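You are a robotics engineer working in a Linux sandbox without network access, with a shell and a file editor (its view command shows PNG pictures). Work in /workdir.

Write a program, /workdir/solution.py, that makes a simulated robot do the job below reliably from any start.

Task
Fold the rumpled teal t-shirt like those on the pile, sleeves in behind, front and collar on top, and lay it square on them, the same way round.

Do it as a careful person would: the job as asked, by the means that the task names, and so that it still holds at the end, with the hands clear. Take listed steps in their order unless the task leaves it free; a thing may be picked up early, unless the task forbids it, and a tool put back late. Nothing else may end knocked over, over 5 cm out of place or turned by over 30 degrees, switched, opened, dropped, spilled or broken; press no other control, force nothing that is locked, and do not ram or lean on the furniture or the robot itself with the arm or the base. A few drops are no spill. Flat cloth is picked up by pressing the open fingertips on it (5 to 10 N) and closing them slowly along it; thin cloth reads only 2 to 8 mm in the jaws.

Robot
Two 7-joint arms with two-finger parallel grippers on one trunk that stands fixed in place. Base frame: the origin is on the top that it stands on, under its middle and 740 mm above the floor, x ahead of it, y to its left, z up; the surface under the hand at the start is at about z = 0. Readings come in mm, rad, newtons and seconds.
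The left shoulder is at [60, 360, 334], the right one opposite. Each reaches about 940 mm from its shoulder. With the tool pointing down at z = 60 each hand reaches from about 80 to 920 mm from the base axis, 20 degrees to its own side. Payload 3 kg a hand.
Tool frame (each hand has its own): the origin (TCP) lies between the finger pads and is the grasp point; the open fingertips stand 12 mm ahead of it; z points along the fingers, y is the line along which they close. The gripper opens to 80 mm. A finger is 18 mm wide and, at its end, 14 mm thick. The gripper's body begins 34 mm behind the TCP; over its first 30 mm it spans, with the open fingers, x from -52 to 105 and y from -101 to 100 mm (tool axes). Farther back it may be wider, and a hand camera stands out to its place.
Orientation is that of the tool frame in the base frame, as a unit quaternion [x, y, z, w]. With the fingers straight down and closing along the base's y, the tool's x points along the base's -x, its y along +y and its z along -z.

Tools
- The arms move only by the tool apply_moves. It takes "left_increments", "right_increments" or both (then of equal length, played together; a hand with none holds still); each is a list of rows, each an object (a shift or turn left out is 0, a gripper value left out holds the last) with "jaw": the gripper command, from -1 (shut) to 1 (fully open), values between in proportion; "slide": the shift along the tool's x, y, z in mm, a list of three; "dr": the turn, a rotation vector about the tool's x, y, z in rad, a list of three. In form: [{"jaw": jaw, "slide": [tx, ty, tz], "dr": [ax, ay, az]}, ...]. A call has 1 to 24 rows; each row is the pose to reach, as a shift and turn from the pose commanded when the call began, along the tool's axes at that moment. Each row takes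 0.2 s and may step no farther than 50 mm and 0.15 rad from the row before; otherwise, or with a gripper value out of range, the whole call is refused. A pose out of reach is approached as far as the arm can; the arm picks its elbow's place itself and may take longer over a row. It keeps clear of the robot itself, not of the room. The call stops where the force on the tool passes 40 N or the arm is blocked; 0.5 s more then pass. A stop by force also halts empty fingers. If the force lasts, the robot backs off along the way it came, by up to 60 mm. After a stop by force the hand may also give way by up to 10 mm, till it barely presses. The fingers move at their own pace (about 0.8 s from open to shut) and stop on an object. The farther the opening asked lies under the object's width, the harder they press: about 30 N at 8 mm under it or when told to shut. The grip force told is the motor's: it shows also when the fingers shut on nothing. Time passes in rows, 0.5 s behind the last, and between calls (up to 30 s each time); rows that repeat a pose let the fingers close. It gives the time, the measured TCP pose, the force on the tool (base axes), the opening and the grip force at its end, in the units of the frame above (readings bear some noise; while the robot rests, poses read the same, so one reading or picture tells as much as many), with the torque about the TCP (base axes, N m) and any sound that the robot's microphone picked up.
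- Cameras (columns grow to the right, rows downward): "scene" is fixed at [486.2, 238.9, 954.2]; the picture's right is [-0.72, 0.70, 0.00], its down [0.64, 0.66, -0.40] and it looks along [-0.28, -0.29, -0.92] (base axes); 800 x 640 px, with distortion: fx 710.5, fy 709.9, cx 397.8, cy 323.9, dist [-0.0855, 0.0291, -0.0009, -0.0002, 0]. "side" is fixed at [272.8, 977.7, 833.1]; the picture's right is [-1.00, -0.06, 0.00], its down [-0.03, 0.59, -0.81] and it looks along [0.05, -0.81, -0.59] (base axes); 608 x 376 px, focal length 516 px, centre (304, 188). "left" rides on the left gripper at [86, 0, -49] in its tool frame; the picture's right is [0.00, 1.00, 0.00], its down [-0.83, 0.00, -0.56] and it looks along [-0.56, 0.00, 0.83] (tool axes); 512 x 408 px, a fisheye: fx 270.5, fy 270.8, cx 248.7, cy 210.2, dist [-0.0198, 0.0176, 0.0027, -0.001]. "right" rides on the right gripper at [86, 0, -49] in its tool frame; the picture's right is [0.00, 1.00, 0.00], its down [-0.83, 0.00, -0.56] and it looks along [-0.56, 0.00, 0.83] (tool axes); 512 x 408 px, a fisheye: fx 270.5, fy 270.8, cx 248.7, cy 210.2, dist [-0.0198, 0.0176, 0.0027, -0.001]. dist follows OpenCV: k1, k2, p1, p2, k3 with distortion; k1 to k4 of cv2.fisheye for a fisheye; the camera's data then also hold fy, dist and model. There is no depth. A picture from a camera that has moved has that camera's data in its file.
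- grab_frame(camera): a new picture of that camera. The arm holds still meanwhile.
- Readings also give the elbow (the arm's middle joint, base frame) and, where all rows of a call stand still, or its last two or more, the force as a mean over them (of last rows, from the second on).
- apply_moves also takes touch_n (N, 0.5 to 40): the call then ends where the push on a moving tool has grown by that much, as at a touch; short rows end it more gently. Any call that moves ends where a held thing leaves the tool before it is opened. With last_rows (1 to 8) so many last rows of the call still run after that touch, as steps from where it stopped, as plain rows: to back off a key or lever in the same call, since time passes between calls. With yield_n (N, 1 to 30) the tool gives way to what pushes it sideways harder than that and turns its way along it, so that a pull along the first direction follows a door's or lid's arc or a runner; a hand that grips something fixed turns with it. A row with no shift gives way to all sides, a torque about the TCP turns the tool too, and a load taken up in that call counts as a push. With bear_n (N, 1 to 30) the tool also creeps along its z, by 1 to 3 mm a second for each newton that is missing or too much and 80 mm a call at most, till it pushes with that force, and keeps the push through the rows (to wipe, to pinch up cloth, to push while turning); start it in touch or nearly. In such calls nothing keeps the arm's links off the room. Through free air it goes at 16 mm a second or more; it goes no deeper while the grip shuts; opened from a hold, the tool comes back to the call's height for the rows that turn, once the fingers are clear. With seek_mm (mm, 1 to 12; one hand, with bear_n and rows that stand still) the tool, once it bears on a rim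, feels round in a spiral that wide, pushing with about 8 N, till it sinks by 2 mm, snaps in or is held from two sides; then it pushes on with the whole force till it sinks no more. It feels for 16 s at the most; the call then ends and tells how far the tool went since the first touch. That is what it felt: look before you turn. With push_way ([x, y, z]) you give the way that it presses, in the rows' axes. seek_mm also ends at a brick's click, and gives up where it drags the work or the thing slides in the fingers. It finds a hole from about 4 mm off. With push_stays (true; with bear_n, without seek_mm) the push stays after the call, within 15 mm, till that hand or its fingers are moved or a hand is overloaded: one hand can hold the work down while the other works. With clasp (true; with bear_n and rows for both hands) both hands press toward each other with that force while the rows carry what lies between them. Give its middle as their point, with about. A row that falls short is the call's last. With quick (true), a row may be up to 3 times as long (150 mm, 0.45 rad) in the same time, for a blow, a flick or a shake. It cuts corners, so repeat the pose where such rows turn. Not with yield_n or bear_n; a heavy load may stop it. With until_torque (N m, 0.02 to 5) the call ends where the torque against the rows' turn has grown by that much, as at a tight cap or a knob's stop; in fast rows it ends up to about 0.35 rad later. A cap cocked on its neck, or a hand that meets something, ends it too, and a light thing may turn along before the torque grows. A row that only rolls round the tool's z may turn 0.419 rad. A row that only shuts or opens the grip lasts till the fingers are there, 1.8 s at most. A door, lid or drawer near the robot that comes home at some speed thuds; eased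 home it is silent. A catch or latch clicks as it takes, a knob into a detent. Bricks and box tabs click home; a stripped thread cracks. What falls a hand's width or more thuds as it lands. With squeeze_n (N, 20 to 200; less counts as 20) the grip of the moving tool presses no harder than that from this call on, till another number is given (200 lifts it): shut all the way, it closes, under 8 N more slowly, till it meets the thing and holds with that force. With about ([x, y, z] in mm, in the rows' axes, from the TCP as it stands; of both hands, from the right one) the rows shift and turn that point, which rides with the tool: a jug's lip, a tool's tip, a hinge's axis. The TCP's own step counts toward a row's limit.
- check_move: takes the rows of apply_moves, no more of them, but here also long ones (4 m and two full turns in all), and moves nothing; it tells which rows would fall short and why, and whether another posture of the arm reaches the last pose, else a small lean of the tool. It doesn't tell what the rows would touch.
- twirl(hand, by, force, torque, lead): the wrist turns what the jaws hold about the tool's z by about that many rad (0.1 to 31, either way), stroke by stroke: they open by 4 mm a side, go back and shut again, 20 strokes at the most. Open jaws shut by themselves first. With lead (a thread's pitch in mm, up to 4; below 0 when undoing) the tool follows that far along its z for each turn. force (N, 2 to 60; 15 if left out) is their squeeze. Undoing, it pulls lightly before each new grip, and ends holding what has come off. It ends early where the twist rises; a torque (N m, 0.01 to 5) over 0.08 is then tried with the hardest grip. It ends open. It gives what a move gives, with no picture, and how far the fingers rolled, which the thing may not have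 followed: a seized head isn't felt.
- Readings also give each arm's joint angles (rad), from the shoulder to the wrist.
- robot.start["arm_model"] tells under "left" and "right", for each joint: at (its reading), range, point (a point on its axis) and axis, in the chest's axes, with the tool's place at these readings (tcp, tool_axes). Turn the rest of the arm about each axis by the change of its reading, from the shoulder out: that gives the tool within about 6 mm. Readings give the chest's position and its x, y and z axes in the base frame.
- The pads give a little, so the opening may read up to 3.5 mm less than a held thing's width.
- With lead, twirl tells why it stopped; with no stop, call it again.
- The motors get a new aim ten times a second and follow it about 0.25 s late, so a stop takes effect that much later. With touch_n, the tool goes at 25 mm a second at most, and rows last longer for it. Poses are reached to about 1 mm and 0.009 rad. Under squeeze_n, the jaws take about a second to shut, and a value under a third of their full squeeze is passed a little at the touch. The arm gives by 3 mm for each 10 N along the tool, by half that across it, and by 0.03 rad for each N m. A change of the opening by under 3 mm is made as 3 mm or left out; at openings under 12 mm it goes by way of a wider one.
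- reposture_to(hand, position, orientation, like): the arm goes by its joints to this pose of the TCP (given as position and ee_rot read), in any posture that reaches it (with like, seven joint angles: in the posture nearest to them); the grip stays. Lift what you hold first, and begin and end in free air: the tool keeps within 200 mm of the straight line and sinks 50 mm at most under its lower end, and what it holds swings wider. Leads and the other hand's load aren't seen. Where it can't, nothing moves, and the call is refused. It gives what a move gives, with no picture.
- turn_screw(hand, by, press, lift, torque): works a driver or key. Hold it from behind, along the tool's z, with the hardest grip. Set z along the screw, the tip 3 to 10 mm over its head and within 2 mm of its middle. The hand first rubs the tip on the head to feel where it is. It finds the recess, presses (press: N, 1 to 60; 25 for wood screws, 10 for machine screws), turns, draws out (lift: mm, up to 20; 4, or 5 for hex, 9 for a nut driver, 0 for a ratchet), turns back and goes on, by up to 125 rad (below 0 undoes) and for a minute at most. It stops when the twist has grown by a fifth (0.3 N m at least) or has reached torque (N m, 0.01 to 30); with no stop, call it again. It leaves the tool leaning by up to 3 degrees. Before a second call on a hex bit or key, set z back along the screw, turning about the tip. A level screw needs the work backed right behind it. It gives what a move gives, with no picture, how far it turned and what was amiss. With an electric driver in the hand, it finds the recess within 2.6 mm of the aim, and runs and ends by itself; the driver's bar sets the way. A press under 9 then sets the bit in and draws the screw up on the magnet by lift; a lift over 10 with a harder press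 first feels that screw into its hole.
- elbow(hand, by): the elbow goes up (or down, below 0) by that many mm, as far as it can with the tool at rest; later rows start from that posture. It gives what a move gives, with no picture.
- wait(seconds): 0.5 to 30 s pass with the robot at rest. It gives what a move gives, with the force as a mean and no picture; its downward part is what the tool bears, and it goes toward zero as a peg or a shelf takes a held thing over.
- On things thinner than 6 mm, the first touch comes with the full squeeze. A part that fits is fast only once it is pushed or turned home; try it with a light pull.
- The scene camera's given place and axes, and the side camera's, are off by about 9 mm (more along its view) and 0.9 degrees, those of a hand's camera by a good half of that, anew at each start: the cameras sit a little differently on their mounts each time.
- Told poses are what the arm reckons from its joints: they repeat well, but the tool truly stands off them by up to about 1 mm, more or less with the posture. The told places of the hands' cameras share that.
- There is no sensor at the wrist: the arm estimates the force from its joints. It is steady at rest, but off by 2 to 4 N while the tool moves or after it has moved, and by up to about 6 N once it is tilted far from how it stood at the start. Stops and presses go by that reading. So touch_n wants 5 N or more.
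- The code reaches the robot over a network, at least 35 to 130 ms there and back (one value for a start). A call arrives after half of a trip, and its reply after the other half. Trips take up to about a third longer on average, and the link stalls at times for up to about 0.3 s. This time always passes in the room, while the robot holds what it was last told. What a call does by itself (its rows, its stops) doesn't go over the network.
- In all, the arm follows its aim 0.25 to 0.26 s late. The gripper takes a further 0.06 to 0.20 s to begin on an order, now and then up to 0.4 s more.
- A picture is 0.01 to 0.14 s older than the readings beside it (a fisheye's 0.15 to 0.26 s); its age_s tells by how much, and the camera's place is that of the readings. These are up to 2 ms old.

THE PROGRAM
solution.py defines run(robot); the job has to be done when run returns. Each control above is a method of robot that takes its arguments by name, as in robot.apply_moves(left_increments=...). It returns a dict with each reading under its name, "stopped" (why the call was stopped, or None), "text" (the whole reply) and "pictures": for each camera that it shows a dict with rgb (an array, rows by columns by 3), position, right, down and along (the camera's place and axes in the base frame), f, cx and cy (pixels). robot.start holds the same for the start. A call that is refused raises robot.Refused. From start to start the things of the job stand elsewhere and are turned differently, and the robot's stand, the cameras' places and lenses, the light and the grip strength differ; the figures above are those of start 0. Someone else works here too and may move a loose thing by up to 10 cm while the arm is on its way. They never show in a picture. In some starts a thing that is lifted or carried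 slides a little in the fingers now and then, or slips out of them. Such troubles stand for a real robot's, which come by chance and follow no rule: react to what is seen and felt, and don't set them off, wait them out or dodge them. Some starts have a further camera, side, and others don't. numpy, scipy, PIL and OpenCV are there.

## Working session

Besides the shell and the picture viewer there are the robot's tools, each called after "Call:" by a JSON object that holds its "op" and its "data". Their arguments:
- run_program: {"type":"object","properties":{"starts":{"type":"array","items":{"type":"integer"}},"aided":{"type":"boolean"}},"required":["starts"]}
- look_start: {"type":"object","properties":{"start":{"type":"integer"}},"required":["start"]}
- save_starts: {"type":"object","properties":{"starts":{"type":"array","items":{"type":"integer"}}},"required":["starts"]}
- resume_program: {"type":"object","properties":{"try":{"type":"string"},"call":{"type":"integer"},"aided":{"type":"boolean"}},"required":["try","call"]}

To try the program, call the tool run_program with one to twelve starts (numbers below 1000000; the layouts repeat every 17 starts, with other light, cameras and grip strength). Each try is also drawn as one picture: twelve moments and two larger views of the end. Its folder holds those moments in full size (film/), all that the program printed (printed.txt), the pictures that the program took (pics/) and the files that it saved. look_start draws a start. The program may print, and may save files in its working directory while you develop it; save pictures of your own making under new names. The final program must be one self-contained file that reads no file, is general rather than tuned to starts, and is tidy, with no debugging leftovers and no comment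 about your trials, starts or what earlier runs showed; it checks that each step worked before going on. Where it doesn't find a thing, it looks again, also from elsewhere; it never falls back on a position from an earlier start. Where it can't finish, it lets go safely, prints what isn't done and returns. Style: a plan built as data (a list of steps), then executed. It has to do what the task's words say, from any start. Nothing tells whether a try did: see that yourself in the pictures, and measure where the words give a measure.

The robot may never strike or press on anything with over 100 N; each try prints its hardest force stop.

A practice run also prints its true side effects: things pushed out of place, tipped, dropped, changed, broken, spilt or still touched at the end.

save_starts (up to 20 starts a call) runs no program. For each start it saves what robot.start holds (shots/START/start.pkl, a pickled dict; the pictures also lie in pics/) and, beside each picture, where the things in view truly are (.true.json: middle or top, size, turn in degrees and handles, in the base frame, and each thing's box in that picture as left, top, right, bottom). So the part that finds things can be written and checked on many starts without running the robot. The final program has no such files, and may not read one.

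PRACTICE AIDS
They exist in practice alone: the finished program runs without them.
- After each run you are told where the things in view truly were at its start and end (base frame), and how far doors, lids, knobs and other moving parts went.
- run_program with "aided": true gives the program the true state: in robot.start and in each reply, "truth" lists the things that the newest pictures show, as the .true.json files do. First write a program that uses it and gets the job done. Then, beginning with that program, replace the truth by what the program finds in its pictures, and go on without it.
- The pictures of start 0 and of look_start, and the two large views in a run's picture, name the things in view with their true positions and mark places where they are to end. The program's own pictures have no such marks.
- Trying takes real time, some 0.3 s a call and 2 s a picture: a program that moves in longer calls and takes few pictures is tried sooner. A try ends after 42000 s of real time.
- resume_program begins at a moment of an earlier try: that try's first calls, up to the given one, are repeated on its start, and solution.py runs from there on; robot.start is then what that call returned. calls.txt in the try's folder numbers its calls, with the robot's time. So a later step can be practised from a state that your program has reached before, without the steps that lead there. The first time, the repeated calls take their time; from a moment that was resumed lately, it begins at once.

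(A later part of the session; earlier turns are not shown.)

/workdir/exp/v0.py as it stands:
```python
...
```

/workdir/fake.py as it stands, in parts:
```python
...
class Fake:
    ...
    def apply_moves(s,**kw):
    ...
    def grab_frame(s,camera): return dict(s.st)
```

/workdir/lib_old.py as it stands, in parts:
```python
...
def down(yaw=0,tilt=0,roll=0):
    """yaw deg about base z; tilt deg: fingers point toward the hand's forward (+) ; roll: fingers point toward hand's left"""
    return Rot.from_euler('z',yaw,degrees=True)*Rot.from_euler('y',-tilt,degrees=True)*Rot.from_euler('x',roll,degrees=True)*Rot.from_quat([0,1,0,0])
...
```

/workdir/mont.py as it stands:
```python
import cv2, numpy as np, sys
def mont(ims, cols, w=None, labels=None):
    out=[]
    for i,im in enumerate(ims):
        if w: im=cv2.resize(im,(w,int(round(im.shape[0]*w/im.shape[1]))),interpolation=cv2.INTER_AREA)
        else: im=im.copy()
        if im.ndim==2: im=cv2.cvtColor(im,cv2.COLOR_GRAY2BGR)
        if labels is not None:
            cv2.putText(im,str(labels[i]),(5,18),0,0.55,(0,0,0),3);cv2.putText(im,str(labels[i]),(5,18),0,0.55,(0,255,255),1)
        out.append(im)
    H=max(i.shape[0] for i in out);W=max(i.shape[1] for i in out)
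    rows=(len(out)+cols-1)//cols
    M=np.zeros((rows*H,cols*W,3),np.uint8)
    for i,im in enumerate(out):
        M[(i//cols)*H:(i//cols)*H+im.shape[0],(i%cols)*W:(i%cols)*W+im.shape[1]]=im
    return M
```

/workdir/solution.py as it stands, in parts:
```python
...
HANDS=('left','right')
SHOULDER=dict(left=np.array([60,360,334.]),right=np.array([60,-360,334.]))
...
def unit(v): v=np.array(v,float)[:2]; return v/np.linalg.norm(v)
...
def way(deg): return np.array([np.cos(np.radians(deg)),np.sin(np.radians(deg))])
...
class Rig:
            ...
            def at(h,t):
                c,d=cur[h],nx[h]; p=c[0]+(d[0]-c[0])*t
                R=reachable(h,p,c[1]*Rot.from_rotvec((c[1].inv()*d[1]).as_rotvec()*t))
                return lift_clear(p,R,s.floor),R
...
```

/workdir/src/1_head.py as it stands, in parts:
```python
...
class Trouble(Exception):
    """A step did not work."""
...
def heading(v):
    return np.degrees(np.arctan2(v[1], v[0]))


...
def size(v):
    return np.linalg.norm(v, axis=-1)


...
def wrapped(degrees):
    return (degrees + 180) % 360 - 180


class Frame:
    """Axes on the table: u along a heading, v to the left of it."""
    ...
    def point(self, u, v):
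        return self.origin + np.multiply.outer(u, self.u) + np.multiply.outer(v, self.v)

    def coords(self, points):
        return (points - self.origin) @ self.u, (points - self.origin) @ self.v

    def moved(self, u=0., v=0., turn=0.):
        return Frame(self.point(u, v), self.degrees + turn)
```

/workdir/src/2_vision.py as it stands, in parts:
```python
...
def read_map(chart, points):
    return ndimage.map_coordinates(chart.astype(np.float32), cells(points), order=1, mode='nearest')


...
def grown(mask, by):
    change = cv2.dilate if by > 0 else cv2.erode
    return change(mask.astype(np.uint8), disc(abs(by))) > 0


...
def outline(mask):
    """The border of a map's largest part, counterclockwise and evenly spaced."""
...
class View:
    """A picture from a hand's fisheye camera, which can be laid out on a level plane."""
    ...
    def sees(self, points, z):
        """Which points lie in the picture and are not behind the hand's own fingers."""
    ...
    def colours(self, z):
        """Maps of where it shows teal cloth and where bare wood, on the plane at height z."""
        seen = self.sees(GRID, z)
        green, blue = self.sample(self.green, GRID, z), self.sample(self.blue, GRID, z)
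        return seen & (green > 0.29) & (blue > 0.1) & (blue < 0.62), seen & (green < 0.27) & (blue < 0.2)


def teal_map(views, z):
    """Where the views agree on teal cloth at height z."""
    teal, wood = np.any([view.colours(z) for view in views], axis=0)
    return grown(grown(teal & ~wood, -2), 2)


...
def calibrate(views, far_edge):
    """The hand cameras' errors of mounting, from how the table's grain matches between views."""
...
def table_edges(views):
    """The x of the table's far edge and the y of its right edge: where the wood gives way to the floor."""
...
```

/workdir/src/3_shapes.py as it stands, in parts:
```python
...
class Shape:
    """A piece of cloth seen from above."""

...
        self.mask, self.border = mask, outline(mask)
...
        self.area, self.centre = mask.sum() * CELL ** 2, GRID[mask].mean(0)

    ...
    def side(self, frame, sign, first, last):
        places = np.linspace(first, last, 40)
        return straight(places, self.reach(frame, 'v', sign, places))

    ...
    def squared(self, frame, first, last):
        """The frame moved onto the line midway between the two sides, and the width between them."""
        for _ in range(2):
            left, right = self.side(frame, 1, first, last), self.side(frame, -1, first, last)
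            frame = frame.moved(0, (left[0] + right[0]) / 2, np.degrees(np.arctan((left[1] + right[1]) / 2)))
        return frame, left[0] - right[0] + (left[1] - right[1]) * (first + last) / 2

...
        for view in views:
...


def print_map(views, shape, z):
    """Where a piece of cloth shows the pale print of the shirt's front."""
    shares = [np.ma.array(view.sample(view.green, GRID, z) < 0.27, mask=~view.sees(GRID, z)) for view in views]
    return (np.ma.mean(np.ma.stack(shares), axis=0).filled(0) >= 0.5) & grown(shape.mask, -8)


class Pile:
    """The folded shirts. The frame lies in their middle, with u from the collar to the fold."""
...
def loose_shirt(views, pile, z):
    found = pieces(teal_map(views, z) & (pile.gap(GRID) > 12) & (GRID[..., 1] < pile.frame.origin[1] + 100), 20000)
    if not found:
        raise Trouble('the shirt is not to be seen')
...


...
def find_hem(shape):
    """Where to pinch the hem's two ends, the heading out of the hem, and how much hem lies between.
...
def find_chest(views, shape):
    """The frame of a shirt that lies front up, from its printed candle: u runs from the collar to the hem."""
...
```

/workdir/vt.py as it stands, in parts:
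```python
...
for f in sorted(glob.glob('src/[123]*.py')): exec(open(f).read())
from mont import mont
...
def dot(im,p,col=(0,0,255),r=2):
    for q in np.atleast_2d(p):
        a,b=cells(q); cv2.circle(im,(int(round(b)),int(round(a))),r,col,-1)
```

```bash
cd /workdir && cat > src/4_arms.py <<'EOF'
# ---------------------------------------------------------------- arms

Pose = namedtuple('Pose', 'position turn opening')
OPEN, SHUT = 80, 0
TOUCH = 19    # TCP height at which the open fingertips are just over cloth on the table
BODY = [(x, y, -34) for x in (-30, 30) for y in (-100, 100)] + [(105, 0, -34)]


def pointing(yaw, lean=(0, 0)):
    """The tool pointing down and turned by yaw, with its top leant so far along x and y."""
    tilt = Rotation.from_rotvec(np.radians([-lean[1], lean[0], 0]))
    return tilt * Rotation.from_euler('z', yaw, degrees=True) * Rotation.from_quat([0, 1, 0, 0])


def abreast(places, facing, z, spread=0, back=0, opening=None):
    """Both hands at their places, cameras outward, fingers closing along the heading that they face.

    Their tops lean apart by spread and backward by back; these and z may be given for each hand.
    """
    poses = {}
    for hand, place, *each in zip(HANDS, places, *(np.broadcast_to(value, 2) for value in (z, spread, back))):
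        height, apart, behind = each
        lean = SIDE[hand] * apart * way(facing + 90) - behind * way(facing)
        poses[hand] = Pose(at(place, height), pointing(facing - 90 * SIDE[hand], lean), opening)
    return poses


def pair(frame, width, z, spread=0, back=0, opening=None):
    return abreast(frame.point(0, np.array([width, -width]) / 2), frame.degrees, z, spread, back, opening)


def between(poses):
    """The frame midway between the hands, facing square to the line that joins them."""
    left, right = (poses[hand].position[:2] for hand in HANDS)
    return Frame((left + right) / 2, heading(left - right) - 90)


def shifted(poses, by=(0, 0), up=0, opening=None):
    return {hand: Pose(pose.position + at(by, up), pose.turn, pose.opening if opening is None else opening)
            for hand, pose in poses.items()}


def within_reach(hand, position, turn):
    """The turn, tilted no more than it takes for the arm to reach the position."""
    arm, along = position - SHOULDER[hand], turn.apply([0, 0, 1])
    tilts = Rotation.from_rotvec(np.outer(np.radians(np.arange(-60, 60.1, 0.5)), unit(np.cross(along, arm))))
    ahead = tilts.apply(along) @ arm
    wrist = np.hypot(ahead - 207, np.sqrt(np.maximum(arm @ arm - ahead ** 2, 0)) - 88)
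    beyond = np.maximum(np.maximum(236 - wrist, wrist - 698), 0)
    return tilts[np.argmin(beyond + 0.1 * tilts.magnitude())] * turn


class Arms:
    def __init__(self, robot):
        self.robot, self.readings = robot, dict(robot.start)
        self.asked = {hand: OPEN if self.opening(hand) > 12 else SHUT for hand in HANDS}
        self.floor = 0

    def opening(self, hand):
        return self.readings[hand + '_opening']

    def holds(self, hand):
        return self.asked[hand] == SHUT and self.opening(hand) > 0.7

    def poses(self, hands=HANDS):
        return {hand: Pose(np.array(self.readings[hand + '_position'], float),
                           Rotation.from_quat(self.readings[hand + '_ee_rot']), self.asked[hand]) for hand in hands}

    def picture(self, hand):
        return self.robot.grab_frame(camera=hand)['pictures'][hand]

    def send(self, tracks, **options):
        """Plays up to 24 poses for each hand and tells how far the hands end from each of them."""
        rows = {}
        for hand, now in self.poses(tracks).items():
            undo = now.turn.inv()
            rows[hand + '_increments'] = [
                dict(slide=undo.apply(pose.position - now.position).tolist(),
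                     dr=(undo * pose.turn).as_rotvec().tolist(), jaw=float(pose.opening / 40 - 1))
                for pose in tracks[hand]]
        try:
            self.readings.update(self.robot.apply_moves(**rows, **options))
        except self.robot.Refused as refusal:
            raise Trouble(f'a move was refused ({refusal})')
        self.asked.update({hand: track[-1].opening for hand, track in tracks.items()})
        return np.max([size([pose.position - now.position for pose in tracks[hand]])
                       for hand, now in self.poses(tracks).items()], axis=0)

    def play(self, tracks, **options):
        """Plays tracks of any length. A stop for slipping cloth is passed over while the fingers still hold it."""
        for _ in range(6):
            misses = self.send({hand: track[:24] for hand, track in tracks.items()}, **options)
            stop, reached = self.readings['stopped'], len(misses) - 1
            if stop and 'held thing' in str(stop) and all(self.opening(hand) > 0.7 for hand in tracks):
                reached = len(misses) - 1 - misses[::-1].argmin()
            elif stop or misses[-1] > 25:
                raise Trouble(f'a hand did not get through ({stop or "out of reach"})')
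            tracks = {hand: track[reached:] for hand, track in tracks.items()}
            if not stop and all(len(track) == 1 for track in tracks.values()):
                return
        raise Trouble('the hands keep being stopped')

    def on_the_way(self, hand, start, goal, share):
        position = start.position + (goal.position - start.position) * share
        turn = start.turn * Rotation.from_rotvec((start.turn.inv() * goal.turn).as_rotvec() * share)
        turn = within_reach(hand, position, turn)
        lowest = self.floor + 5 - turn.apply(BODY)[:, 2].min()
        return Pose(at(position, max(position[2], lowest)), turn, goal.opening)

    def go(self, *waypoints, step=40, quick=False, rest=0):
        """Moves in straight lines through waypoints, by step mm a row, and rests some rows at the last."""
        starts = self.poses(waypoints[0])
        tracks = {hand: [pose] for hand, pose in starts.items()}
        swing, shares = (0.3 if quick else 0.135), np.linspace(0, 1, 9)
        for waypoint in waypoints:
            goals = {hand: goal._replace(opening=starts[hand].opening) if goal.opening is None else goal
                     for hand, goal in waypoint.items()}
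            lines = [[tracks[hand][-1]] + [self.on_the_way(hand, starts[hand], goals[hand], share) for share in shares[1:]]
                     for hand in tracks]
            rows = np.cumsum([0] + list(np.max(
                [[max(size(b.position - a.position) / step, (a.turn.inv() * b.turn).magnitude() / swing, 1e-3)
                  for a, b in zip(line, line[1:])] for line in lines], axis=0)))
            for share in np.interp(np.linspace(0, rows[-1], int(rows[-1] + 0.999) + 1)[1:], rows, shares):
                for hand, track in tracks.items():
                    pose, before = self.on_the_way(hand, starts[hand], goals[hand], share), track[-1].turn
                    turn = (before.inv() * pose.turn).as_rotvec()
                    track.append(pose._replace(turn=before * Rotation.from_rotvec(
                        turn * min(1, 1.06 * swing / (size(turn) + 1e-9)))))
            starts = goals
        self.play({hand: track[1:] + track[-1:] * rest for hand, track in tracks.items()}, quick=quick)

    def travel(self, *waypoints):
        """Goes quickly through free air. Hands that change places keep well apart on the way."""
        now, goal = between(self.poses()), between(waypoints[0])
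        turn = wrapped(goal.degrees - now.degrees)
        halfway = Frame(np.maximum((now.origin + goal.origin) / 2, (400, -200)), now.degrees + turn / 2)
        self.go(*[pair(halfway, 320, 250, spread=12)] * int(abs(turn) > 50), *waypoints, step=90, quick=True, rest=1)

    def pinch(self, poses, inward):
        """Presses the open fingers on the cloth and closes them along it; an empty hand tries farther inward."""
        for _ in range(3):
            self.go(shifted(poses, up=12), poses)
            tracks = {}
            for hand, pose in self.poses(poses).items():
                closing = list(np.linspace(pose.opening, 13, CLOSING)[1:]) + [SHUT] * 3
                tracks[hand] = [pose] * 5 + [
                    Pose(pose.position + pose.turn.apply([RUB * (-1) ** row, 0, 0]), pose.turn, opening)
                    for row, opening in enumerate(closing)]
            self.send(tracks, bear_n=7)
            for _ in range(3):
                if self.readings['stopped'] or max(map(self.opening, poses)) > 12:
                    self.send({hand: [pose._replace(opening=SHUT)] for hand, pose in self.poses(poses).items()})
            poses = {hand: pose for hand, pose in shifted(poses, 8 * inward).items() if not self.holds(hand)}
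            if not poses:
                return
            self.go(shifted(poses, up=25))
        raise Trouble('the fingers do not get hold of the cloth')

    def carry(self, *waypoints, step=34, rest=0):
        self.go(*waypoints, step=step, rest=rest)
        if not all(map(self.holds, HANDS)):
            raise Trouble('the cloth slipped out of the fingers')

    def release(self, brush, up, opening=44):
        """Opens the fingers and brushes them off the cloth, which lays the pinched edge down."""
        now = shifted(self.poses(), opening=opening)
        self.go(shifted(now, 0.05 * brush), shifted(now, 0.1 * brush), shifted(now, 0.15 * brush),
                shifted(now, 0.6 * brush, 4), shifted(now, brush, 12), shifted(now, brush, up))


CLOSING, RUB = 4, 1.5

EOF
cat > src/5_steps.py <<'EOF'
# ---------------------------------------------------------------- the job

def overhead(centre):
    """Poses from which the two hand cameras together see all about a place."""
    x, y = np.clip(centre, (340, -300), (480, 230))
    return abreast([(x, y + 190), (max(x, 400), y - 190)], 0, 310, spread=-10, opening=OPEN)


class Job:
    """What is known of the room and the cloth, as of the last look."""

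    def __init__(self, robot):
        self.arms, self.cameras = Arms(robot), {hand: {} for hand in HANDS}
        self.far = self.right = self.pile = None
        self.views = self.shirt = self.frame = self.width = self.packet = None

    def take_views(self):
        return [View(self.arms.picture(hand), hand, self.arms.opening(hand), **self.cameras[hand]) for hand in HANDS]

    def look(self, centre):
        """Finds the whole outline of the shirt, adding views from elsewhere while it is cut off or hidden."""
        self.views = []
        for elsewhere in ((0, 130), (0, -260), (0, 0)):
            self.arms.travel(overhead(centre))
            self.views += self.take_views()
            try:
                self.shirt = loose_shirt(self.views, self.pile, FLAT)
            except Trouble:
                centre = centre + elsewhere
                continue
            rim = outline(grown(self.shirt.mask, 6))[None]
            unseen = rim[~np.any([view.sees(rim, FLAT) for view in self.views], axis=0)]
            if len(unseen) < 25:
                return
            centre = (self.shirt.centre + unseen.mean(0)) / 2
        raise Trouble('the whole shirt is not to be seen')

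    def take_hold(self, poses, inward, approach=0):
        """Pinches the cloth, after a look from close by that it still lies where it was seen."""
        above = {hand: shifted(poses, SIDE[hand] * approach * between(poses).v, 130)[hand] for hand in HANDS}
        self.arms.travel(above, shifted(poses, up=60))
        if self.shirt.has_moved(self.take_views(), self.pile):
            self.arms.go(above)
            raise Trouble('the shirt has been moved')
        self.arms.pinch(poses, inward)


def survey(job):
    """Sees the table from several places, and with that sets the cameras right and finds the pile."""
    start = job.arms.robot.start
    views = [View(start['pictures'][hand], hand, OPEN) for hand in HANDS if hand in start['pictures']]
    for poses in SURVEY:
        job.arms.go(poses, step=90, quick=True, rest=2)
        views += job.take_views()
    mounts = calibrate(views, table_edges(views)[0])
    job.far, job.right = table_edges(views)
    job.cameras = {hand: dict(mount=mounts[hand], wood=np.median([v.wood for v in views if v.hand == hand], axis=0))
                   for hand in HANDS}
    job.pile = Pile(views)
    job.views, job.shirt = views, loose_shirt(views, job.pile, FLAT)
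    note('table', job.far, job.right, 'pile', job.pile.frame.origin, job.pile.frame.degrees, job.pile.length, job.pile.width)  #dbg


SURVEY = [
    {'left': Pose(at((340, 210), 340), pointing(0), OPEN), 'right': Pose(at((360, -230), 340), pointing(0), OPEN)},
    {'left': Pose(at((430, 330), 280), pointing(-45, (0, -5)), OPEN),
     'right': Pose(at((430, -200), 230), pointing(45, (0, 5)), OPEN)},
    overhead((420, -180)),
]


def spread_out(job):
    """Hangs the shirt by its hem and draws it out along the table, collar toward the pile."""
    places, facing, span = find_hem(job.shirt)
    poses = abreast([places[hand] for hand in HANDS], facing, TOUCH, spread=3, opening=36)
    job.take_hold(poses, -way(facing), approach=20)
    hem = between(poses)
    x = min(job.far, 600) - 22 - span / 2
    top = min(job.pile.shape.border[:, 1].min() - 3, 120)
    end = max(top - 445, job.right + 25, -440)
    note('hem', places, facing, span, 'lay', x, top, end)  #dbg
    job.arms.carry(pair(Frame(hem.origin - (30, 0), facing), size(places['left'] - places['right']), 120, spread=6),
                   pair(Frame((x, (hem.origin[1] + top) / 2 - 45), 45), span, 450, spread=15),
                   pair(Frame((x, top), 90), span, 440, spread=15), step=42)
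    shot('hang')  #dbg
    job.arms.carry(pair(Frame((x, (top + end) / 2), 90), span, 235, spread=15, back=(-10, 0)),
                   pair(Frame((x, 0.2 * top + 0.8 * end), 90), span, 110, spread=(-4, 15), back=(-12, -6)),
                   pair(Frame((x, end), 90), span, 26, spread=(-12, 12), back=(-15, -10)), step=42)
    shot('laid')  #dbg
    job.arms.release(np.array([0, -15]), up=100)
    job.look(np.array([x, end + 195]))


def check_spread(job):
    job.frame = find_chest(job.views, job.shirt)
    length = job.shirt.end(job.frame, 1, 0, 80)
    note('flat', job.frame.origin, job.frame.degrees, length, job.shirt.area)  #dbg
    if abs(wrapped(job.frame.degrees + 90)) > 25 or length < 385:
        raise Trouble('the shirt does not lie flat')


def strip_place(job):
    """The frame of the first fold's line, from the collar's end on, with the shirt on the table and off the pile."""
    x_hem, x_collar = min(job.far - 268, 345), max(job.far - 340, 205)
    across = np.linspace(-10, 240, 26)
    for y in np.arange(40, -220, -5):
        frame = Frame((x_collar, y), heading((x_hem - x_collar, -345)))
        frame = frame.moved(0, -45 * frame.u[0])
        gap = job.pile.gap(frame.point(np.interp(across, (-10, 50, 140, 240), (12, 0, 0, 25)), across)).min()
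        if gap >= 75 or (gap >= 25 and frame.point(430, 0)[1] < job.right + 20):
            break
    return frame


def turn_over(job):
    """Hangs the shirt by the fold line of its far side and lays it on its front, that side now folded in."""
    frame, shirt = job.frame, job.shirt
    hem = shirt.end(frame, 1, 90, 30) - 35
    offset, slope = shirt.side(frame, 1, 250, hem)
    places = frame.point(np.array([45, hem]), np.array([HALF + 1, offset + slope * hem - (149 - HALF - 1)]))
    span = size(places[0] - places[1]) + 4
    grip = Frame(places.mean(0), heading(places[0] - places[1]) - 90)
    job.take_hold(pair(grip, span - 4, TOUCH, spread=-4, opening=36), -grip.u)
    job.frame = strip_place(job)
    fold = job.frame.moved(45 + span / 2, 0, 90)
    note('turn', places, 'side', offset, slope, 'strip', job.frame.origin, job.frame.degrees)  #dbg
    job.arms.carry(pair(grip.moved(-70), span, 170, spread=-4), pair(grip.moved(-130), span, 375, spread=-4),
                   pair(fold.moved(360), span, 370, spread=-4), step=38, rest=1)
    shot('up')  #dbg
    job.arms.carry(pair(fold.moved(75), span, 85, spread=-4),
                   pair(fold.moved(14), span, 24, spread=-6, back=(12, 0)), step=32)
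    job.arms.release(-6 * fold.u, up=60, opening=50)
    job.look(job.frame.point(215, 150))


def check_turned(job):
    offset, slope = job.shirt.side(job.frame, -1, 50, 390)
    frame = job.frame.moved(0, offset, np.degrees(np.arctan(slope)))
    job.frame = frame.moved(job.shirt.end(frame, -1, 40))
    length = job.shirt.end(job.frame, 1, 120, 60)
    width = np.nanmedian(job.shirt.reach(job.frame, 'v', 1, np.linspace(250, length - 30, 20)))
    note('turned', job.frame.origin, job.frame.degrees, 'off', offset, slope, 'length', length, 'width', width)  #dbg
    if length < 385 or not 205 < width < 275:
        raise Trouble('the shirt does not lie flat on its front')


def fold_side(job):
    """Folds the far side in by its sleeve and its corner of the hem."""
    frame, shirt = job.frame, job.shirt
    us = np.arange(30, 200, CELL)
    reach = ndimage.minimum_filter1d(np.nan_to_num(shirt.reach(frame, 'v', 1, us)), 15)
    reach = np.minimum(reach, (job.far - 22 - frame.point(us, 0)[:, 0]) / frame.v[0])
    sleeve = np.argmax(reach - 0.1 * np.abs(us - 80))
    hem = shirt.end(frame, 1, 205, 15) - 22
    us = np.array([us[sleeve], hem])
    vs = np.array([reach[sleeve] - 6, np.dot(shirt.side(frame, 1, hem - 70, hem + 5), (1, hem)) - 6])
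    facing = frame.degrees + 90
    job.take_hold(abreast(frame.point(us, vs), facing, TOUCH, spread=-4, opening=32), -frame.v)
    ends = 4 * HALF - vs + SIDE_SLACK
    radii = (vs - ends) / 2
    note('side', us, vs, ends)  #dbg
    job.arms.carry(*[abreast(frame.point(us, vs - radii * (1 - np.cos(np.pi * share))), facing,
                             TOUCH + 18 * share ** 0.5 + ARC * radii * np.sin(np.pi * share),
                             spread=-4, back=SIDE_LEAN * share)
                     for share in (0.2, 0.35, 0.5, 0.65, 0.8, 1)], step=30)
    shot('over')  #dbg
    job.arms.release(-18 * frame.v, up=60)
    job.look(frame.point(215, HALF))


def check_strip(job):
    frame, job.width = job.shirt.squared(job.frame.moved(0, HALF), 40, 390)
    job.frame = frame.moved(job.shirt.end(frame, 1, 0, 60), 0, 180)
    length = job.shirt.end(job.frame, 1, 45, 10)
    note('strip', job.frame.origin, job.frame.degrees, 'length', length, 'widths', (job.shirt.reach(job.frame, 'v', 1, np.arange(20, 420, 40)) - job.shirt.reach(job.frame, 'v', -1, np.arange(20, 420, 40))))  #dbg
    if length < 385 or not 140 < job.width < 225:
        raise Trouble('the sides are not folded in evenly')


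def fold_across(job):
    """Rolls the collar half over the hem half, low enough for the sleeves to stay between the two."""
    frame, shirt, arms = job.frame, job.shirt, job.arms
    span = np.clip(job.width - 28, 148, 165)
    shoulders = np.array([shirt.end(frame, 1, side * span / 2) for side in (1, -1)])
    grip = frame.moved(shoulders.mean() - 10)
    places = frame.point(shoulders - 10, np.array([span, -span]) / 2)
    job.take_hold(abreast(places, frame.degrees, TOUCH + 2, spread=10, back=2, opening=40), -frame.u, approach=30)
    slides = np.arange(0, 220, 5)
    slide = slides[np.argmax(size(frame.point(slides + 20, span / 2) - SHOULDER['left'][:2]) < 770)]
    span += 2
    note('across', span, shoulders, 'slide', slide)  #dbg
    arms.carry(pair(grip.moved(slide - 35), span, max(ROLL, 110 * (slide > 50)), spread=15),
               pair(grip.moved(slide - 160), span, ROLL, spread=15),
               pair(frame.moved(slide + 120), span, ROLL, spread=15, back=-5), step=30, rest=1)
    shot('rolled')  #dbg
    below = Shape(teal_map(job.take_views(), FLAT + 3) & (np.abs(frame.coords(GRID)[1]) < 130) & (job.pile.gap(GRID) > 0))
    hem = frame.moved(below.end(frame, -1, 0, 60))
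    job.frame = hem
    note('hem now', frame.coords(hem.origin))  #dbg
    arms.carry(pair(hem.moved(60), span, min(ROLL, 75), spread=15, back=-8),
               pair(hem.moved(COLLAR_SHORT), span, 40, spread=15, back=-8), step=25)
    shot('folded')  #dbg
    arms.release(-20 * frame.u, up=110)
    job.look(hem.point(110, 0))


def check_packet(job):
    frame, job.width = job.shirt.squared(job.frame, 30, 190)
    job.frame = frame.moved(job.shirt.end(frame, 1, 0, 60))
    length = -job.frame.coords(job.shirt.border)[0].min()
    pale = print_map(job.views, job.shirt, 12).sum() * CELL ** 2
    note('packet', job.frame.origin, job.frame.degrees, 'length', length, 'width', job.width, 'print', pale, 'area', job.shirt.area)  #dbg
    if not 170 < length < 280 or pale < 400:
        raise Trouble('the shirt is not folded in half with its front on top')


def stack(job):
    """Takes the packet by its open end, sets its fold on the pile's and lays it down from there."""
    frame, arms = job.frame, job.arms
    span = np.clip(job.width - 34, 148, 165)
    ends = np.array([job.shirt.end(frame, -1, side * span / 2) for side in (1, -1)]) + STACK_INSET
    places = frame.point(ends, np.array([span, -span]) / 2)
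    job.take_hold(abreast(places, frame.degrees, TOUCH + 7, spread=10, opening=STACK_OPENING), frame.u, approach=30)
    grip, length, pile = frame.moved(ends.mean()), -ends.mean() - 12, job.pile.frame
    span += 2
    note('stack', span, ends)  #dbg
    arms.carry(pair(grip.moved(60), span, 130, spread=17), pair(grip.moved(150), span, 300, spread=17),
               pair(Frame((450, pile.origin[1] - 120), (grip.degrees + pile.degrees) / 2), span, 310, spread=17),
               pair(pile.moved(125), span, 300, spread=14), rest=1)
    shot('carried', HANDS)  #dbg
    end = pile.moved(-length / 2 - 6)
    arms.floor = Pile.TOP + 24
    arms.carry(pair(pile.moved(120), span, Pile.TOP + length, spread=14),
               pair(pile.moved(40), span, Pile.TOP + 0.8 * length, spread=14),
               pair(end.moved(30), span, 115, spread=14), pair(end, span, 78, spread=14), step=25)
    shot('placed')  #dbg
    arms.release(-10 * pile.u, up=70, opening=50)
    arms.floor = 0
    arms.travel(pair(pile.moved(60), 200, 220, spread=10), overhead(pile.origin))


def check_stack(job):
    job.views = job.take_views()


HALF, SIDE_SLACK, ARC, SIDE_LEAN, ROLL, COLLAR_SHORT, STACK_INSET, STACK_OPENING = 89, 22, 0.78, 0, 100, 26, 12, 56

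Step = namedtuple('Step', 'name do check')
PLAN = [
    Step('find the shirt and the pile', survey, lambda job: None),
    Step('spread the shirt out, front up', spread_out, check_spread),
    Step('turn it over with one side folded in', turn_over, check_turned),
    Step('fold the other side in', fold_side, check_strip),
    Step('fold the collar half over the hem half', fold_across, check_packet),
    Step('lay it on the pile', stack, check_stack),
]


def run(robot):
    job = Job(robot)
    begin(job)  #dbg
    for step in PLAN[FIRST:]:
        try:
            step.do(job)
            shot('END ' + step.do.__name__, ('scene', 'side'))  #dbg
            step.check(job)
        except Trouble as trouble:
            shot('TROUBLE ' + str(trouble), ('scene', 'side', 'left', 'right'))  #dbg
            print('Not done:', step.name, '-', trouble)
            return


FIRST = 0
EOF
python - <<'EOF'
p='/workdir/src/3_shapes.py'; s=open(p).read()
s=s.replace('''def print_map(views''','''    def has_moved(self, views, pile):
        """Whether views from close by show wood where it lay, or cloth where there was none."""
        wrong = np.zeros_like(self.mask)
        for view in views:
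            teal, wood = view.colours(FLAT)
            offsets = GRID - view.position[:2]
            hidden = np.any([read_map(grown(self.mask, 14) | (pile.gap(GRID) < 14), GRID - offsets * z / view.position[2])
                             for z in (0, 20, 45)], axis=0)
            wrong |= (size(offsets) < 190) & ((wood & grown(self.mask, -12)) | (teal & ~hidden))
        wrong = grown(wrong & ~grown(self.printed, 12), -4)
        note('moved?', wrong.sum() * CELL ** 2)  #dbg
        return wrong.sum() * CELL ** 2 > 1e9


def print_map(views''',1).replace('''last) / 2


    def has_moved''','''last) / 2

    def has_moved''').replace('''    def __init__(self, mask):
        self.mask, self.border = mask, outline(mask)
''','''    def __init__(self, mask, views=(), z=FLAT):
        self.mask, self.border = mask, outline(mask)
        self.printed = print_map(views, self, z) if views else np.zeros_like(mask)
''').replace("return Shape(found[0])","return Shape(found[0], views)")
open(p,'w').write(s)
EOF
cat > dbg.py <<'EOF'


# ---------------------------------------------------------------- development only
import time, pickle
np.set_printoptions(precision=1, suppress=True, linewidth=250)
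LOG = open('log.txt', 'w'); JOB = None; T0 = time.time(); TRUTH = {}


def note(*a):
    print(*[round(float(x), 3) if isinstance(x, (float, np.floating)) else x for x in a], file=LOG, flush=True)


def where(tag):
    r = JOB.arms.readings
    note(f"[{r['t']:.1f} r{time.time() - T0:.0f} c{CALLS[0]}] {tag}", *[f"| {h[0]} {np.round(r[h + '_position']).astype(int).tolist()} Fz{r[h + '_ft_force'][2]:.0f} o{r[h + '_opening']:.1f}" for h in HANDS],
         '| q', *[np.round(r[h + '_joint angles'], 1).tolist() for h in HANDS])


def keep_truth(reply):
    T = reply.get('truth') or []
    for t in (T['things'] if isinstance(T, dict) else T): TRUTH[t['name']] = t


def shot(tag, cams=('side',)):
    for c in cams:
        try: JOB.arms.robot.grab_frame(camera=c)
        except Exception: pass
    where(tag); t = TRUTH.get('teal t-shirt')
    if t: note('   own', np.array(t['own_corners']).astype(int).tolist(), 'neck', np.array(t['neck']).astype(int).tolist(), 'top', t['top_z'])


CALLS = [0]


class Spy:
    def __init__(s, robot): s.r = robot; s.start = robot.start; s.Refused = robot.Refused

    def __getattr__(s, name):
        def call(**kw):
            o = getattr(s.r, name)(**kw); CALLS[0] += 1; keep_truth(o)
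            if name != 'grab_frame':
                odd = [l for l in o['text'].split('\n') if not l.startswith(('t:', 'left_', 'right_', 'chest', 'left joints', 'right joints'))]
                if odd or o['stopped']: note('  NOTE', o['stopped'], ' / '.join(odd)[:300])
                if 'bear_n' in kw: JOB.arms.readings.update(o); where('pinched')
            else: note('  pic', CALLS[0], kw['camera']) if kw['camera'] in HANDS else None
            return o
        return call


def begin(job):
    global JOB
    JOB = job; keep_truth(job.arms.robot.start); job.arms.robot = Spy(job.arms.robot)
    t = TRUTH.get('teal t-shirt'); k = None
    if t:
        C = [(337,-287),(334,-299),(315,-378),(341,-99),(336,-301),(357,-290),(316,-267),(296,-102),(337,-299),(300,-157),(316,-314),(294,-145),(309,-135),(341,-336),(297,-153),(386,-312),(370,-323)]
        k = int(np.argmin([np.hypot(t['centre'][0] - a, t['centre'][1] - b) for a, b in C]))
    var = VARIANTS(k); globals().update(var); note('layout', k, var)
EOF
cat > build.sh <<'EOF'
#!/bin/bash
# build.sh [variant file]: development build; build.sh final: the tidy program
if [ "$1" = final ]; then cat src/[1-5]*.py | grep -v '#dbg' > solution.py
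else cat src/[1-5]*.py dbg.py exp/${1:-v0}.py > solution.py; fi
EOF
chmod +x build.sh; echo "def VARIANTS(k): return {}" > exp/v0.py
sed -i "s/^for f in sorted(glob.glob('src\/\[123\]\*.py'))/note=lambda *a: print(*a)\nfor f in sorted(glob.glob('src\/[123]*.py'))/" vt.py; head -4 vt.py
```

```text
import glob,json,re,ast,cv2,numpy as np,time,sys
note=lambda *a: print(*a)
for f in sorted(glob.glob('src/[123]*.py')): exec(open(f).read())
from mont import mont
```

```bash
cd /workdir && cat > mock.py <<'EOF'
"""Offline stand-in: kinematics of fake.py plus rendered hand-camera pictures of a scripted cloth."""
import sys,cv2,numpy as np,os,io,contextlib
from fake import *
from scipy import ndimage
EDGE={0:610,1:610,2:560,3:610,4:610,5:610,6:560,7:560,8:610,9:560,10:610,11:560,12:560,13:610,14:560,15:610,16:610}
RIGHT={0:-520,1:-520,2:-620,3:-420,4:-520,5:-520,6:-470,7:-420,8:-520,9:-470,10:-520,11:-470,12:-470,13:-620,14:-470,15:-470,16:-520}
way=lambda d:np.array([np.cos(np.radians(d)),np.sin(np.radians(d))]); lf=lambda v:np.array([-v[1],v[0]]); un=lambda v:v/np.linalg.norm(v)
RUMP=np.array([(494,-257),(505,-25),(470,-22),(449,8),(436,-6),(330,20),(215,-40),(180,-150),(230,-270),(330,-300)],float)
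RUMP[0]=(494,-257);RUMP[1]=(505,-25)
HALFP=[(0,45),(25,152),(62,238),(155,203),(162,150),(428,150)]
class Mock(Fake):
    def __init__(s,k):
        Fake.__init__(s,k); T={t['name']:t for t in s.start['truth']}; s.k=k; t=T['folded teal t-shirt']; s.pile=(np.array(t['centre'][:2]),way(t['yaw']-90))
        c=np.array(T['teal t-shirt']['own_corners'])[:,:2]; a=np.arctan2(*(c[0]-c[1])[::-1])-np.arctan2(264,-41); R=np.array([[np.cos(a),-np.sin(a)],[np.sin(a),np.cos(a)]])
        s.poly=c[1]+(RUMP-[494,-257])@R.T; s.chest=None; s.stage=0; s.held=False; s.cam={h:s.start['pictures'][h] for h in ('left','right')}
        rng=np.random.default_rng(k); s.noise=ndimage.gaussian_filter(rng.normal(size=(1400,1600)),(2,6))*0.7
        s.start['pictures']={h:s.render(h) for h in s.cam}; s.hook=Mock.after
    def after(s):
        shut=s.st['left_opening']<5; pl,pr=(np.array(s.st[h+'_position'][:2]) for h in ('left','right')); m=(pl+pr)/2; f=-lf(un(pl-pr))
        if shut and not s.held: s.grab=m
        if shut and s.stage==3:
            o,u=s.fr; s.far=max(getattr(s,'far',-1e9),(m-s.grab)@f+35); s.hem=o+u*428+f*max(s.far,0); s.poly=s.P(s.hem,f,[(0,-89),(0,89),(250,89),(250,-89)])
        if s.held and not shut:
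            s.stage+=1
            if s.stage==1: s.fr=(m+f*400,-f); s.poly=s.P(*s.fr,HALFP+[(u,-v) for u,v in HALFP[::-1]]); s.chest=s.fr
            if s.stage==2: u=un(pr-pl); s.fr=(pl-u*45+f*(89-14),u); s.poly=s.P(*s.fr,HALFP+[(428,-89),(10,-89),(0,-45)]); s.chest=None
            if s.stage==3: s.poly=s.P(*s.fr,[(0,45),(10,89),(428,89),(428,-89),(10,-89),(0,-45)])
            if s.stage==4: s.poly=s.P(s.hem,f,[(0,-89),(0,89),(220,89),(220,-89)]); s.chest=(s.hem,f)
            if s.stage==5: s.poly=None; s.chest=None
        s.held=shut
    def P(s,o,u,pts): pts=np.array(pts,float); return o+pts[:,:1]*u+pts[:,1:]*lf(u)
    def layer(s,poly,chest):
        im=np.zeros((1400,1600),np.uint8); px=lambda p:np.round((p+[200,800])[:,::-1]).astype(np.int32)
        if poly is not None: cv2.fillPoly(im,[px(poly)],1)
        if chest:
            cv2.fillPoly(im,[px(s.P(*chest,[(108,-15),(108,15),(158,15),(158,-15)]))],2); cv2.fillPoly(im,[px(s.P(*chest,[(78,0),(100,7),(100,-7)]))],2)
            for v in range(-60,61,20): cv2.fillPoly(im,[px(s.P(*chest,[(175,v-5),(175,v+5),(197,v+5),(197,v-5)]))],2)
        return im
    def render(s,h):
        c=dict(s.cam[h]); p=np.array(s.st[h+'_position']); R=Rot.from_quat(s.st[h+'_ee_rot'])
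        c['position']=p+R.apply([86,0,-49]); A=R.apply([[0,1,0],[-0.829,0,-0.559],[-0.559,0,0.829]]); c['right'],c['down'],c['along']=A
        x,y=np.meshgrid((np.arange(512)-c['cx'])/c['f'],(np.arange(408)-c['cy'])/c['fy']); r=np.hypot(x,y)+1e-9
        ts=np.linspace(0,1.5,200); th=np.interp(r,ts*(1+sum(k*ts**(2*i+2) for i,k in enumerate(c['dist']))),ts)
        d=np.stack([x/r*np.sin(th),y/r*np.sin(th),np.cos(th)],-1)@A; d[...,2]=np.minimum(d[...,2],-1e-3)
        def hit(z): return c['position'][:2]+d[...,:2]*((z-c['position'][2])/d[...,2:])
        def get(im,q,how=cv2.INTER_NEAREST): return cv2.remap(im,(q[...,1]+800).astype(np.float32),(q[...,0]+200).astype(np.float32),how)
        q=hit(0); rgb=np.array([170,135,90.])*(1+get(s.noise,q,cv2.INTER_LINEAR))[...,None]; rgb[(q[...,0]>EDGE[s.k])|(q[...,1]<RIGHT[s.k])]=(170,150,122)
        o,u=s.pile
        for z,im in ((3,s.layer(s.poly,s.chest)),(34,s.layer(s.P(o,u,[(-110,-89),(-110,89),(110,89),(110,-89)]),(o-u*110,u)))):
            g=get(im,hit(z)); rgb[g==1]=(60,115,110); rgb[g==2]=(220,205,170)
        c['rgb']=np.clip(rgb,0,255).astype(np.uint8); return c
    def grab_frame(s,camera): return dict(s.st,pictures={camera:s.render(camera)} if camera in s.cam else {})
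if __name__=='__main__':
    src=open('solution.py').read(); os.makedirs('tmp/mock',exist_ok=True)
    for k in [int(a) for a in sys.argv[1:]] or range(17):
        m=Mock(k); g={}; os.chdir('tmp/mock'); exec(src,g); g['run'](m); os.chdir('../..')
        print(k,'t',round(m.st['t']),'stage',m.stage,*m.worst,sep=' ')
EOF
./build.sh && time python mock.py 0 && cut -c1-200 tmp/mock/log.txt | grep -v '^  pic\|   own'
```

```text
0 t 91 stage 5 (24, [0.0, 0.0, -59.0, 188.0, 96.0], [[271.0, -27.0, 81.0], [419.0, 5.0, 81.0]]) (25, [0.0, 0.0, -80.0, 259.0, 36.0], [[271.0, -27.0, 21.0], [419.0, 5.0, 21.0]]) (26, [0.0, 0.0, -79.0, 259.0, 36.0], [[273.0, -26.0, 21.0], [418.0, 4.0, 21.0]]) (27, [0.0, 0.0, -65.0, 236.0, 56.0], [[319.0, -259.0, 100.0], [469.0, -228.0, 100.0]]) (28, [0.0, 0.0, -22.0, 311.0, 45.0], [[342.0, -367.0, 40.0], [492.0, -336.0, 40.0]]) (29, [0.0, 0.0, -12.0, 310.0, 45.0], [[346.0, -387.0, 150.0], [496.0, -355.0, 150.0]]) (31, [0.0, 0.0, -22.0, 192.0, 101.0], [[348.0, -384.0, 86.0], [492.0, -353.0, 86.0]]) (32, [0.0, 0.0, -21.0, 303.0, 40.0], [[348.0, -384.0, 26.0], [492.0, -353.0, 26.0]]) (33, [0.0, 0.0, -21.0, 302.0, 40.0], [[349.0, -384.0, 26.0], [491.0, -353.0, 26.0]]) (34, [0.0, 0.0, -14.0, 177.0, 63.0], [[416.0, 215.0, 306.0], [524.0, 122.0, 306.0]])
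layout 0 {}
table 610.0 -520.0 pile [386.8 211.8] 28.051 224.265 177.702
[5.0 r5 c11] END survey | l [420, 10, 310] Fz0 o80.0 | r [420, -370, 310] Fz0 o80.0 | q [0.7, -0.0, 0.1, 2.2, -0.1, 1.2, -0.7] [0.2, -0.6, -0.1, 2.7, -0.3, 1.1, -1.4]
moved? 0.0
[10.6 r5 c16] pinched | l [392, -151, 19] Fz0 o4.0 | r [529, -353, 19] Fz0 o4.0 | q [0.9, 0.7, 0.1, 2.0, -0.1, 0.4, -0.1] [0.1, 0.5, -0.1, 2.4, 0.3, 0.3, -2.2]
hem {'left': array([ 391.2, -149.3]), 'right': array([ 529.1, -354.4])} 22.273 274 lay 441.0 87.03 -357.97
[15.2 r5 c18] hang | l [304, 87, 440] Fz0 o4.0 | r [578, 87, 440] Fz0 o4.0 | q [0.7, -0.7, 0.2, 2.5, -0.1, 1.2, 0.9] [0.6, 0.6, 0.2, 1.0, 0.1, 1.7, -2.4]
[19.0 r5 c20] laid | l [304, -358, 26] Fz0 o4.0 | r [578, -358, 26] Fz0 o4.0 | q [0.8, 1.1, 0.5, 1.4, -0.2, 0.6, 1.2] [0.2, 0.6, -0.1, 2.1, -0.1, 0.7, -3.0]
[23.4 r6 c26] END spread_out | l [441, 27, 310] Fz0 o80.0 | r [441, -353, 310] Fz0 o80.0 | q [0.4, -0.0, 0.4, 2.1, -0.1, 1.2, -0.8] [0.1, -0.5, 0.0, 2.6, -0.2, 1.0, -1.4]
flat [443.   26.6] -91.155 427.687 143492.0
moved? 0.0
[29.0 r6 c31] pinched | l [532, -22, 19] Fz0 o4.0 | r [533, -365, 19] Fz0 o4.0 | q [0.5, 0.7, 0.1, 1.9, -0.3, 0.6, -0.7] [0.1, 0.5, -0.1, 2.4, -0.1, 0.2, -1.4]
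turn [[ 532.1  -20.2]
 [ 533.  -366.6]] side 147.454 0.024 strip [261.  -11.9] -78.212
[33.6 r6 c33] up | l [623, 18, 370] Fz0 o4.0 | r [694, -325, 370] Fz0 o4.0 | q [0.5, 0.4, 0.1, 1.5, -0.1, 1.4, -0.8] [0.1, 0.2, -0.1, 1.7, -0.1, 1.2, -1.7]
[41.0 r7 c40] END turn_over | l [452, -2, 310] Fz0 o80.0 | r [452, -382, 310] Fz0 o80.0 | q [0.9, 0.0, -0.1, 2.0, -0.1, 1.2, -0.7] [-0.0, -0.5, 0.0, 2.6, -0.2, 1.0, -1.5]
turned [254. -13.] -78.129 off -7.098 0.001 length 429.166 width 240.685
moved? 0.0
[46.6 r7 c45] pinched | l [577, -20, 19] Fz0 o4.0 | r [567, -362, 19] Fz0 o4.0 | q [0.7, 0.8, -0.1, 1.8, 0.0, 0.7, -0.7] [0.1, 0.5, -0.1, 2.3, -0.1, 0.3, -1.6]
side [ 72.  407.4] [314.4 234.6] [ 63.6 143.4]
[50.0 r7 c47] over | l [331, -70, 37] Fz0 o4.0 | r [478, -382, 37] Fz0 o4.0 | q [1.0, 0.5, -0.0, 2.3, -0.0, 0.4, -0.3] [0.1, 0.3, -0.1, 2.6, -0.2, 0.2, -1.6]
[53.4 r8 c53] END fold_side | l [385, -15, 310] Fz0 o80.0 | r [400, -395, 310] Fz0 o80.0 | q [1.0, -0.1, -0.1, 2.2, -0.1, 1.2, -0.6] [0.1, -0.6, -0.1, 2.7, -0.3, 1.1, -1.4]
strip [ 430.  -414.7] 101.848 length 428.97 widths [180.  179.7 179.8 179.  179.4 180.5 179.8 179.5 179.2 179.5]
moved? 0.0
[59.8 r8 c58] pinched | l [273, -26, 21] Fz0 o4.0 | r [418, 4, 21] Fz0 o4.0 | q [1.0, 0.4, 0.0, 2.5, -0.8, 0.3, 2.0] [0.7, 0.5, 0.1, 2.2, 0.2, 0.5, -2.7]
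across 153.342 [422.3 422.7] slide 55
[63.4 r8 c60] rolled | l [319, -259, 100] Fz0 o4.0 | r [469, -228, 100] Fz0 o4.0 | q [1.2, 0.6, 0.1, 1.8, -0.5, 0.6, 1.8] [0.5, 0.2, -0.1, 2.4, -0.0, 0.8, -3.0]
hem now (np.float64(38.72401098442849), np.float64(1.9701583410395145e-14))
[65.2 r9 c64] folded | l [342, -367, 40] Fz0 o4.0 | r [492, -336, 40] Fz0 o4.0 | q [1.2, 1.1, 0.0, 1.2, -0.4, 0.7, 1.7] [0.3, 0.4, -0.2, 2.4, -0.1, 0.6, -3.1]
[69.8 r9 c70] END fold_across | l [399, -79, 310] Fz0 o80.0 | r [400, -459, 310] Fz0 o80.0 | q [0.9, 0.1, 0.1, 1.9, -0.1, 1.2, -0.6] [-0.1, -0.6, -0.2, 2.7, -0.3, 1.0, -1.6]
packet [ 377. -164.] 101.931 length 220.984 width 179.909 print 4536.0 area 39632.0
moved? 0.0
[76.4 r9 c75] pinched | l [349, -384, 26] Fz0 o4.0 | r [491, -353, 26] Fz0 o4.0 | q [1.2, 1.2, -0.0, 1.0, -0.2, 0.9, 1.6] [0.2, 0.4, -0.2, 2.5, 0.1, 0.4, -3.4]
stack 150.0 [-209.1 -208.6]
[83.6 r10 c79] carried | l [462, 337, 300] Fz0 o4.0 | r [532, 204, 300] Fz0 o4.0 | q [0.9, -0.8, -0.9, 2.6, -0.5, 0.9, -0.7] [0.8, 0.6, 0.1, 1.3, 0.2, 1.1, -1.3]
[87.2 r10 c81] placed | l [259, 229, 82] Fz0 o4.0 | r [330, 97, 78] Fz0 o4.0 | q [1.3, -0.1, -0.8, 3.0, 0.1, 0.7, -0.8] [0.8, 0.4, 0.2, 2.3, 0.4, 0.3, -1.5]
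[91.2 r10 c85] END stack | l [387, 402, 310] Fz0 o80.0 | r [400, 22, 310] Fz0 o80.0 | q [0.6, -0.8, -0.6, 2.7, -0.6, 1.2, -1.2] [0.9, -0.0, -0.0, 2.1, -0.1, 1.2, -0.6]
real	0m10.909s
user	0m10.707s
sys	0m0.339s
```

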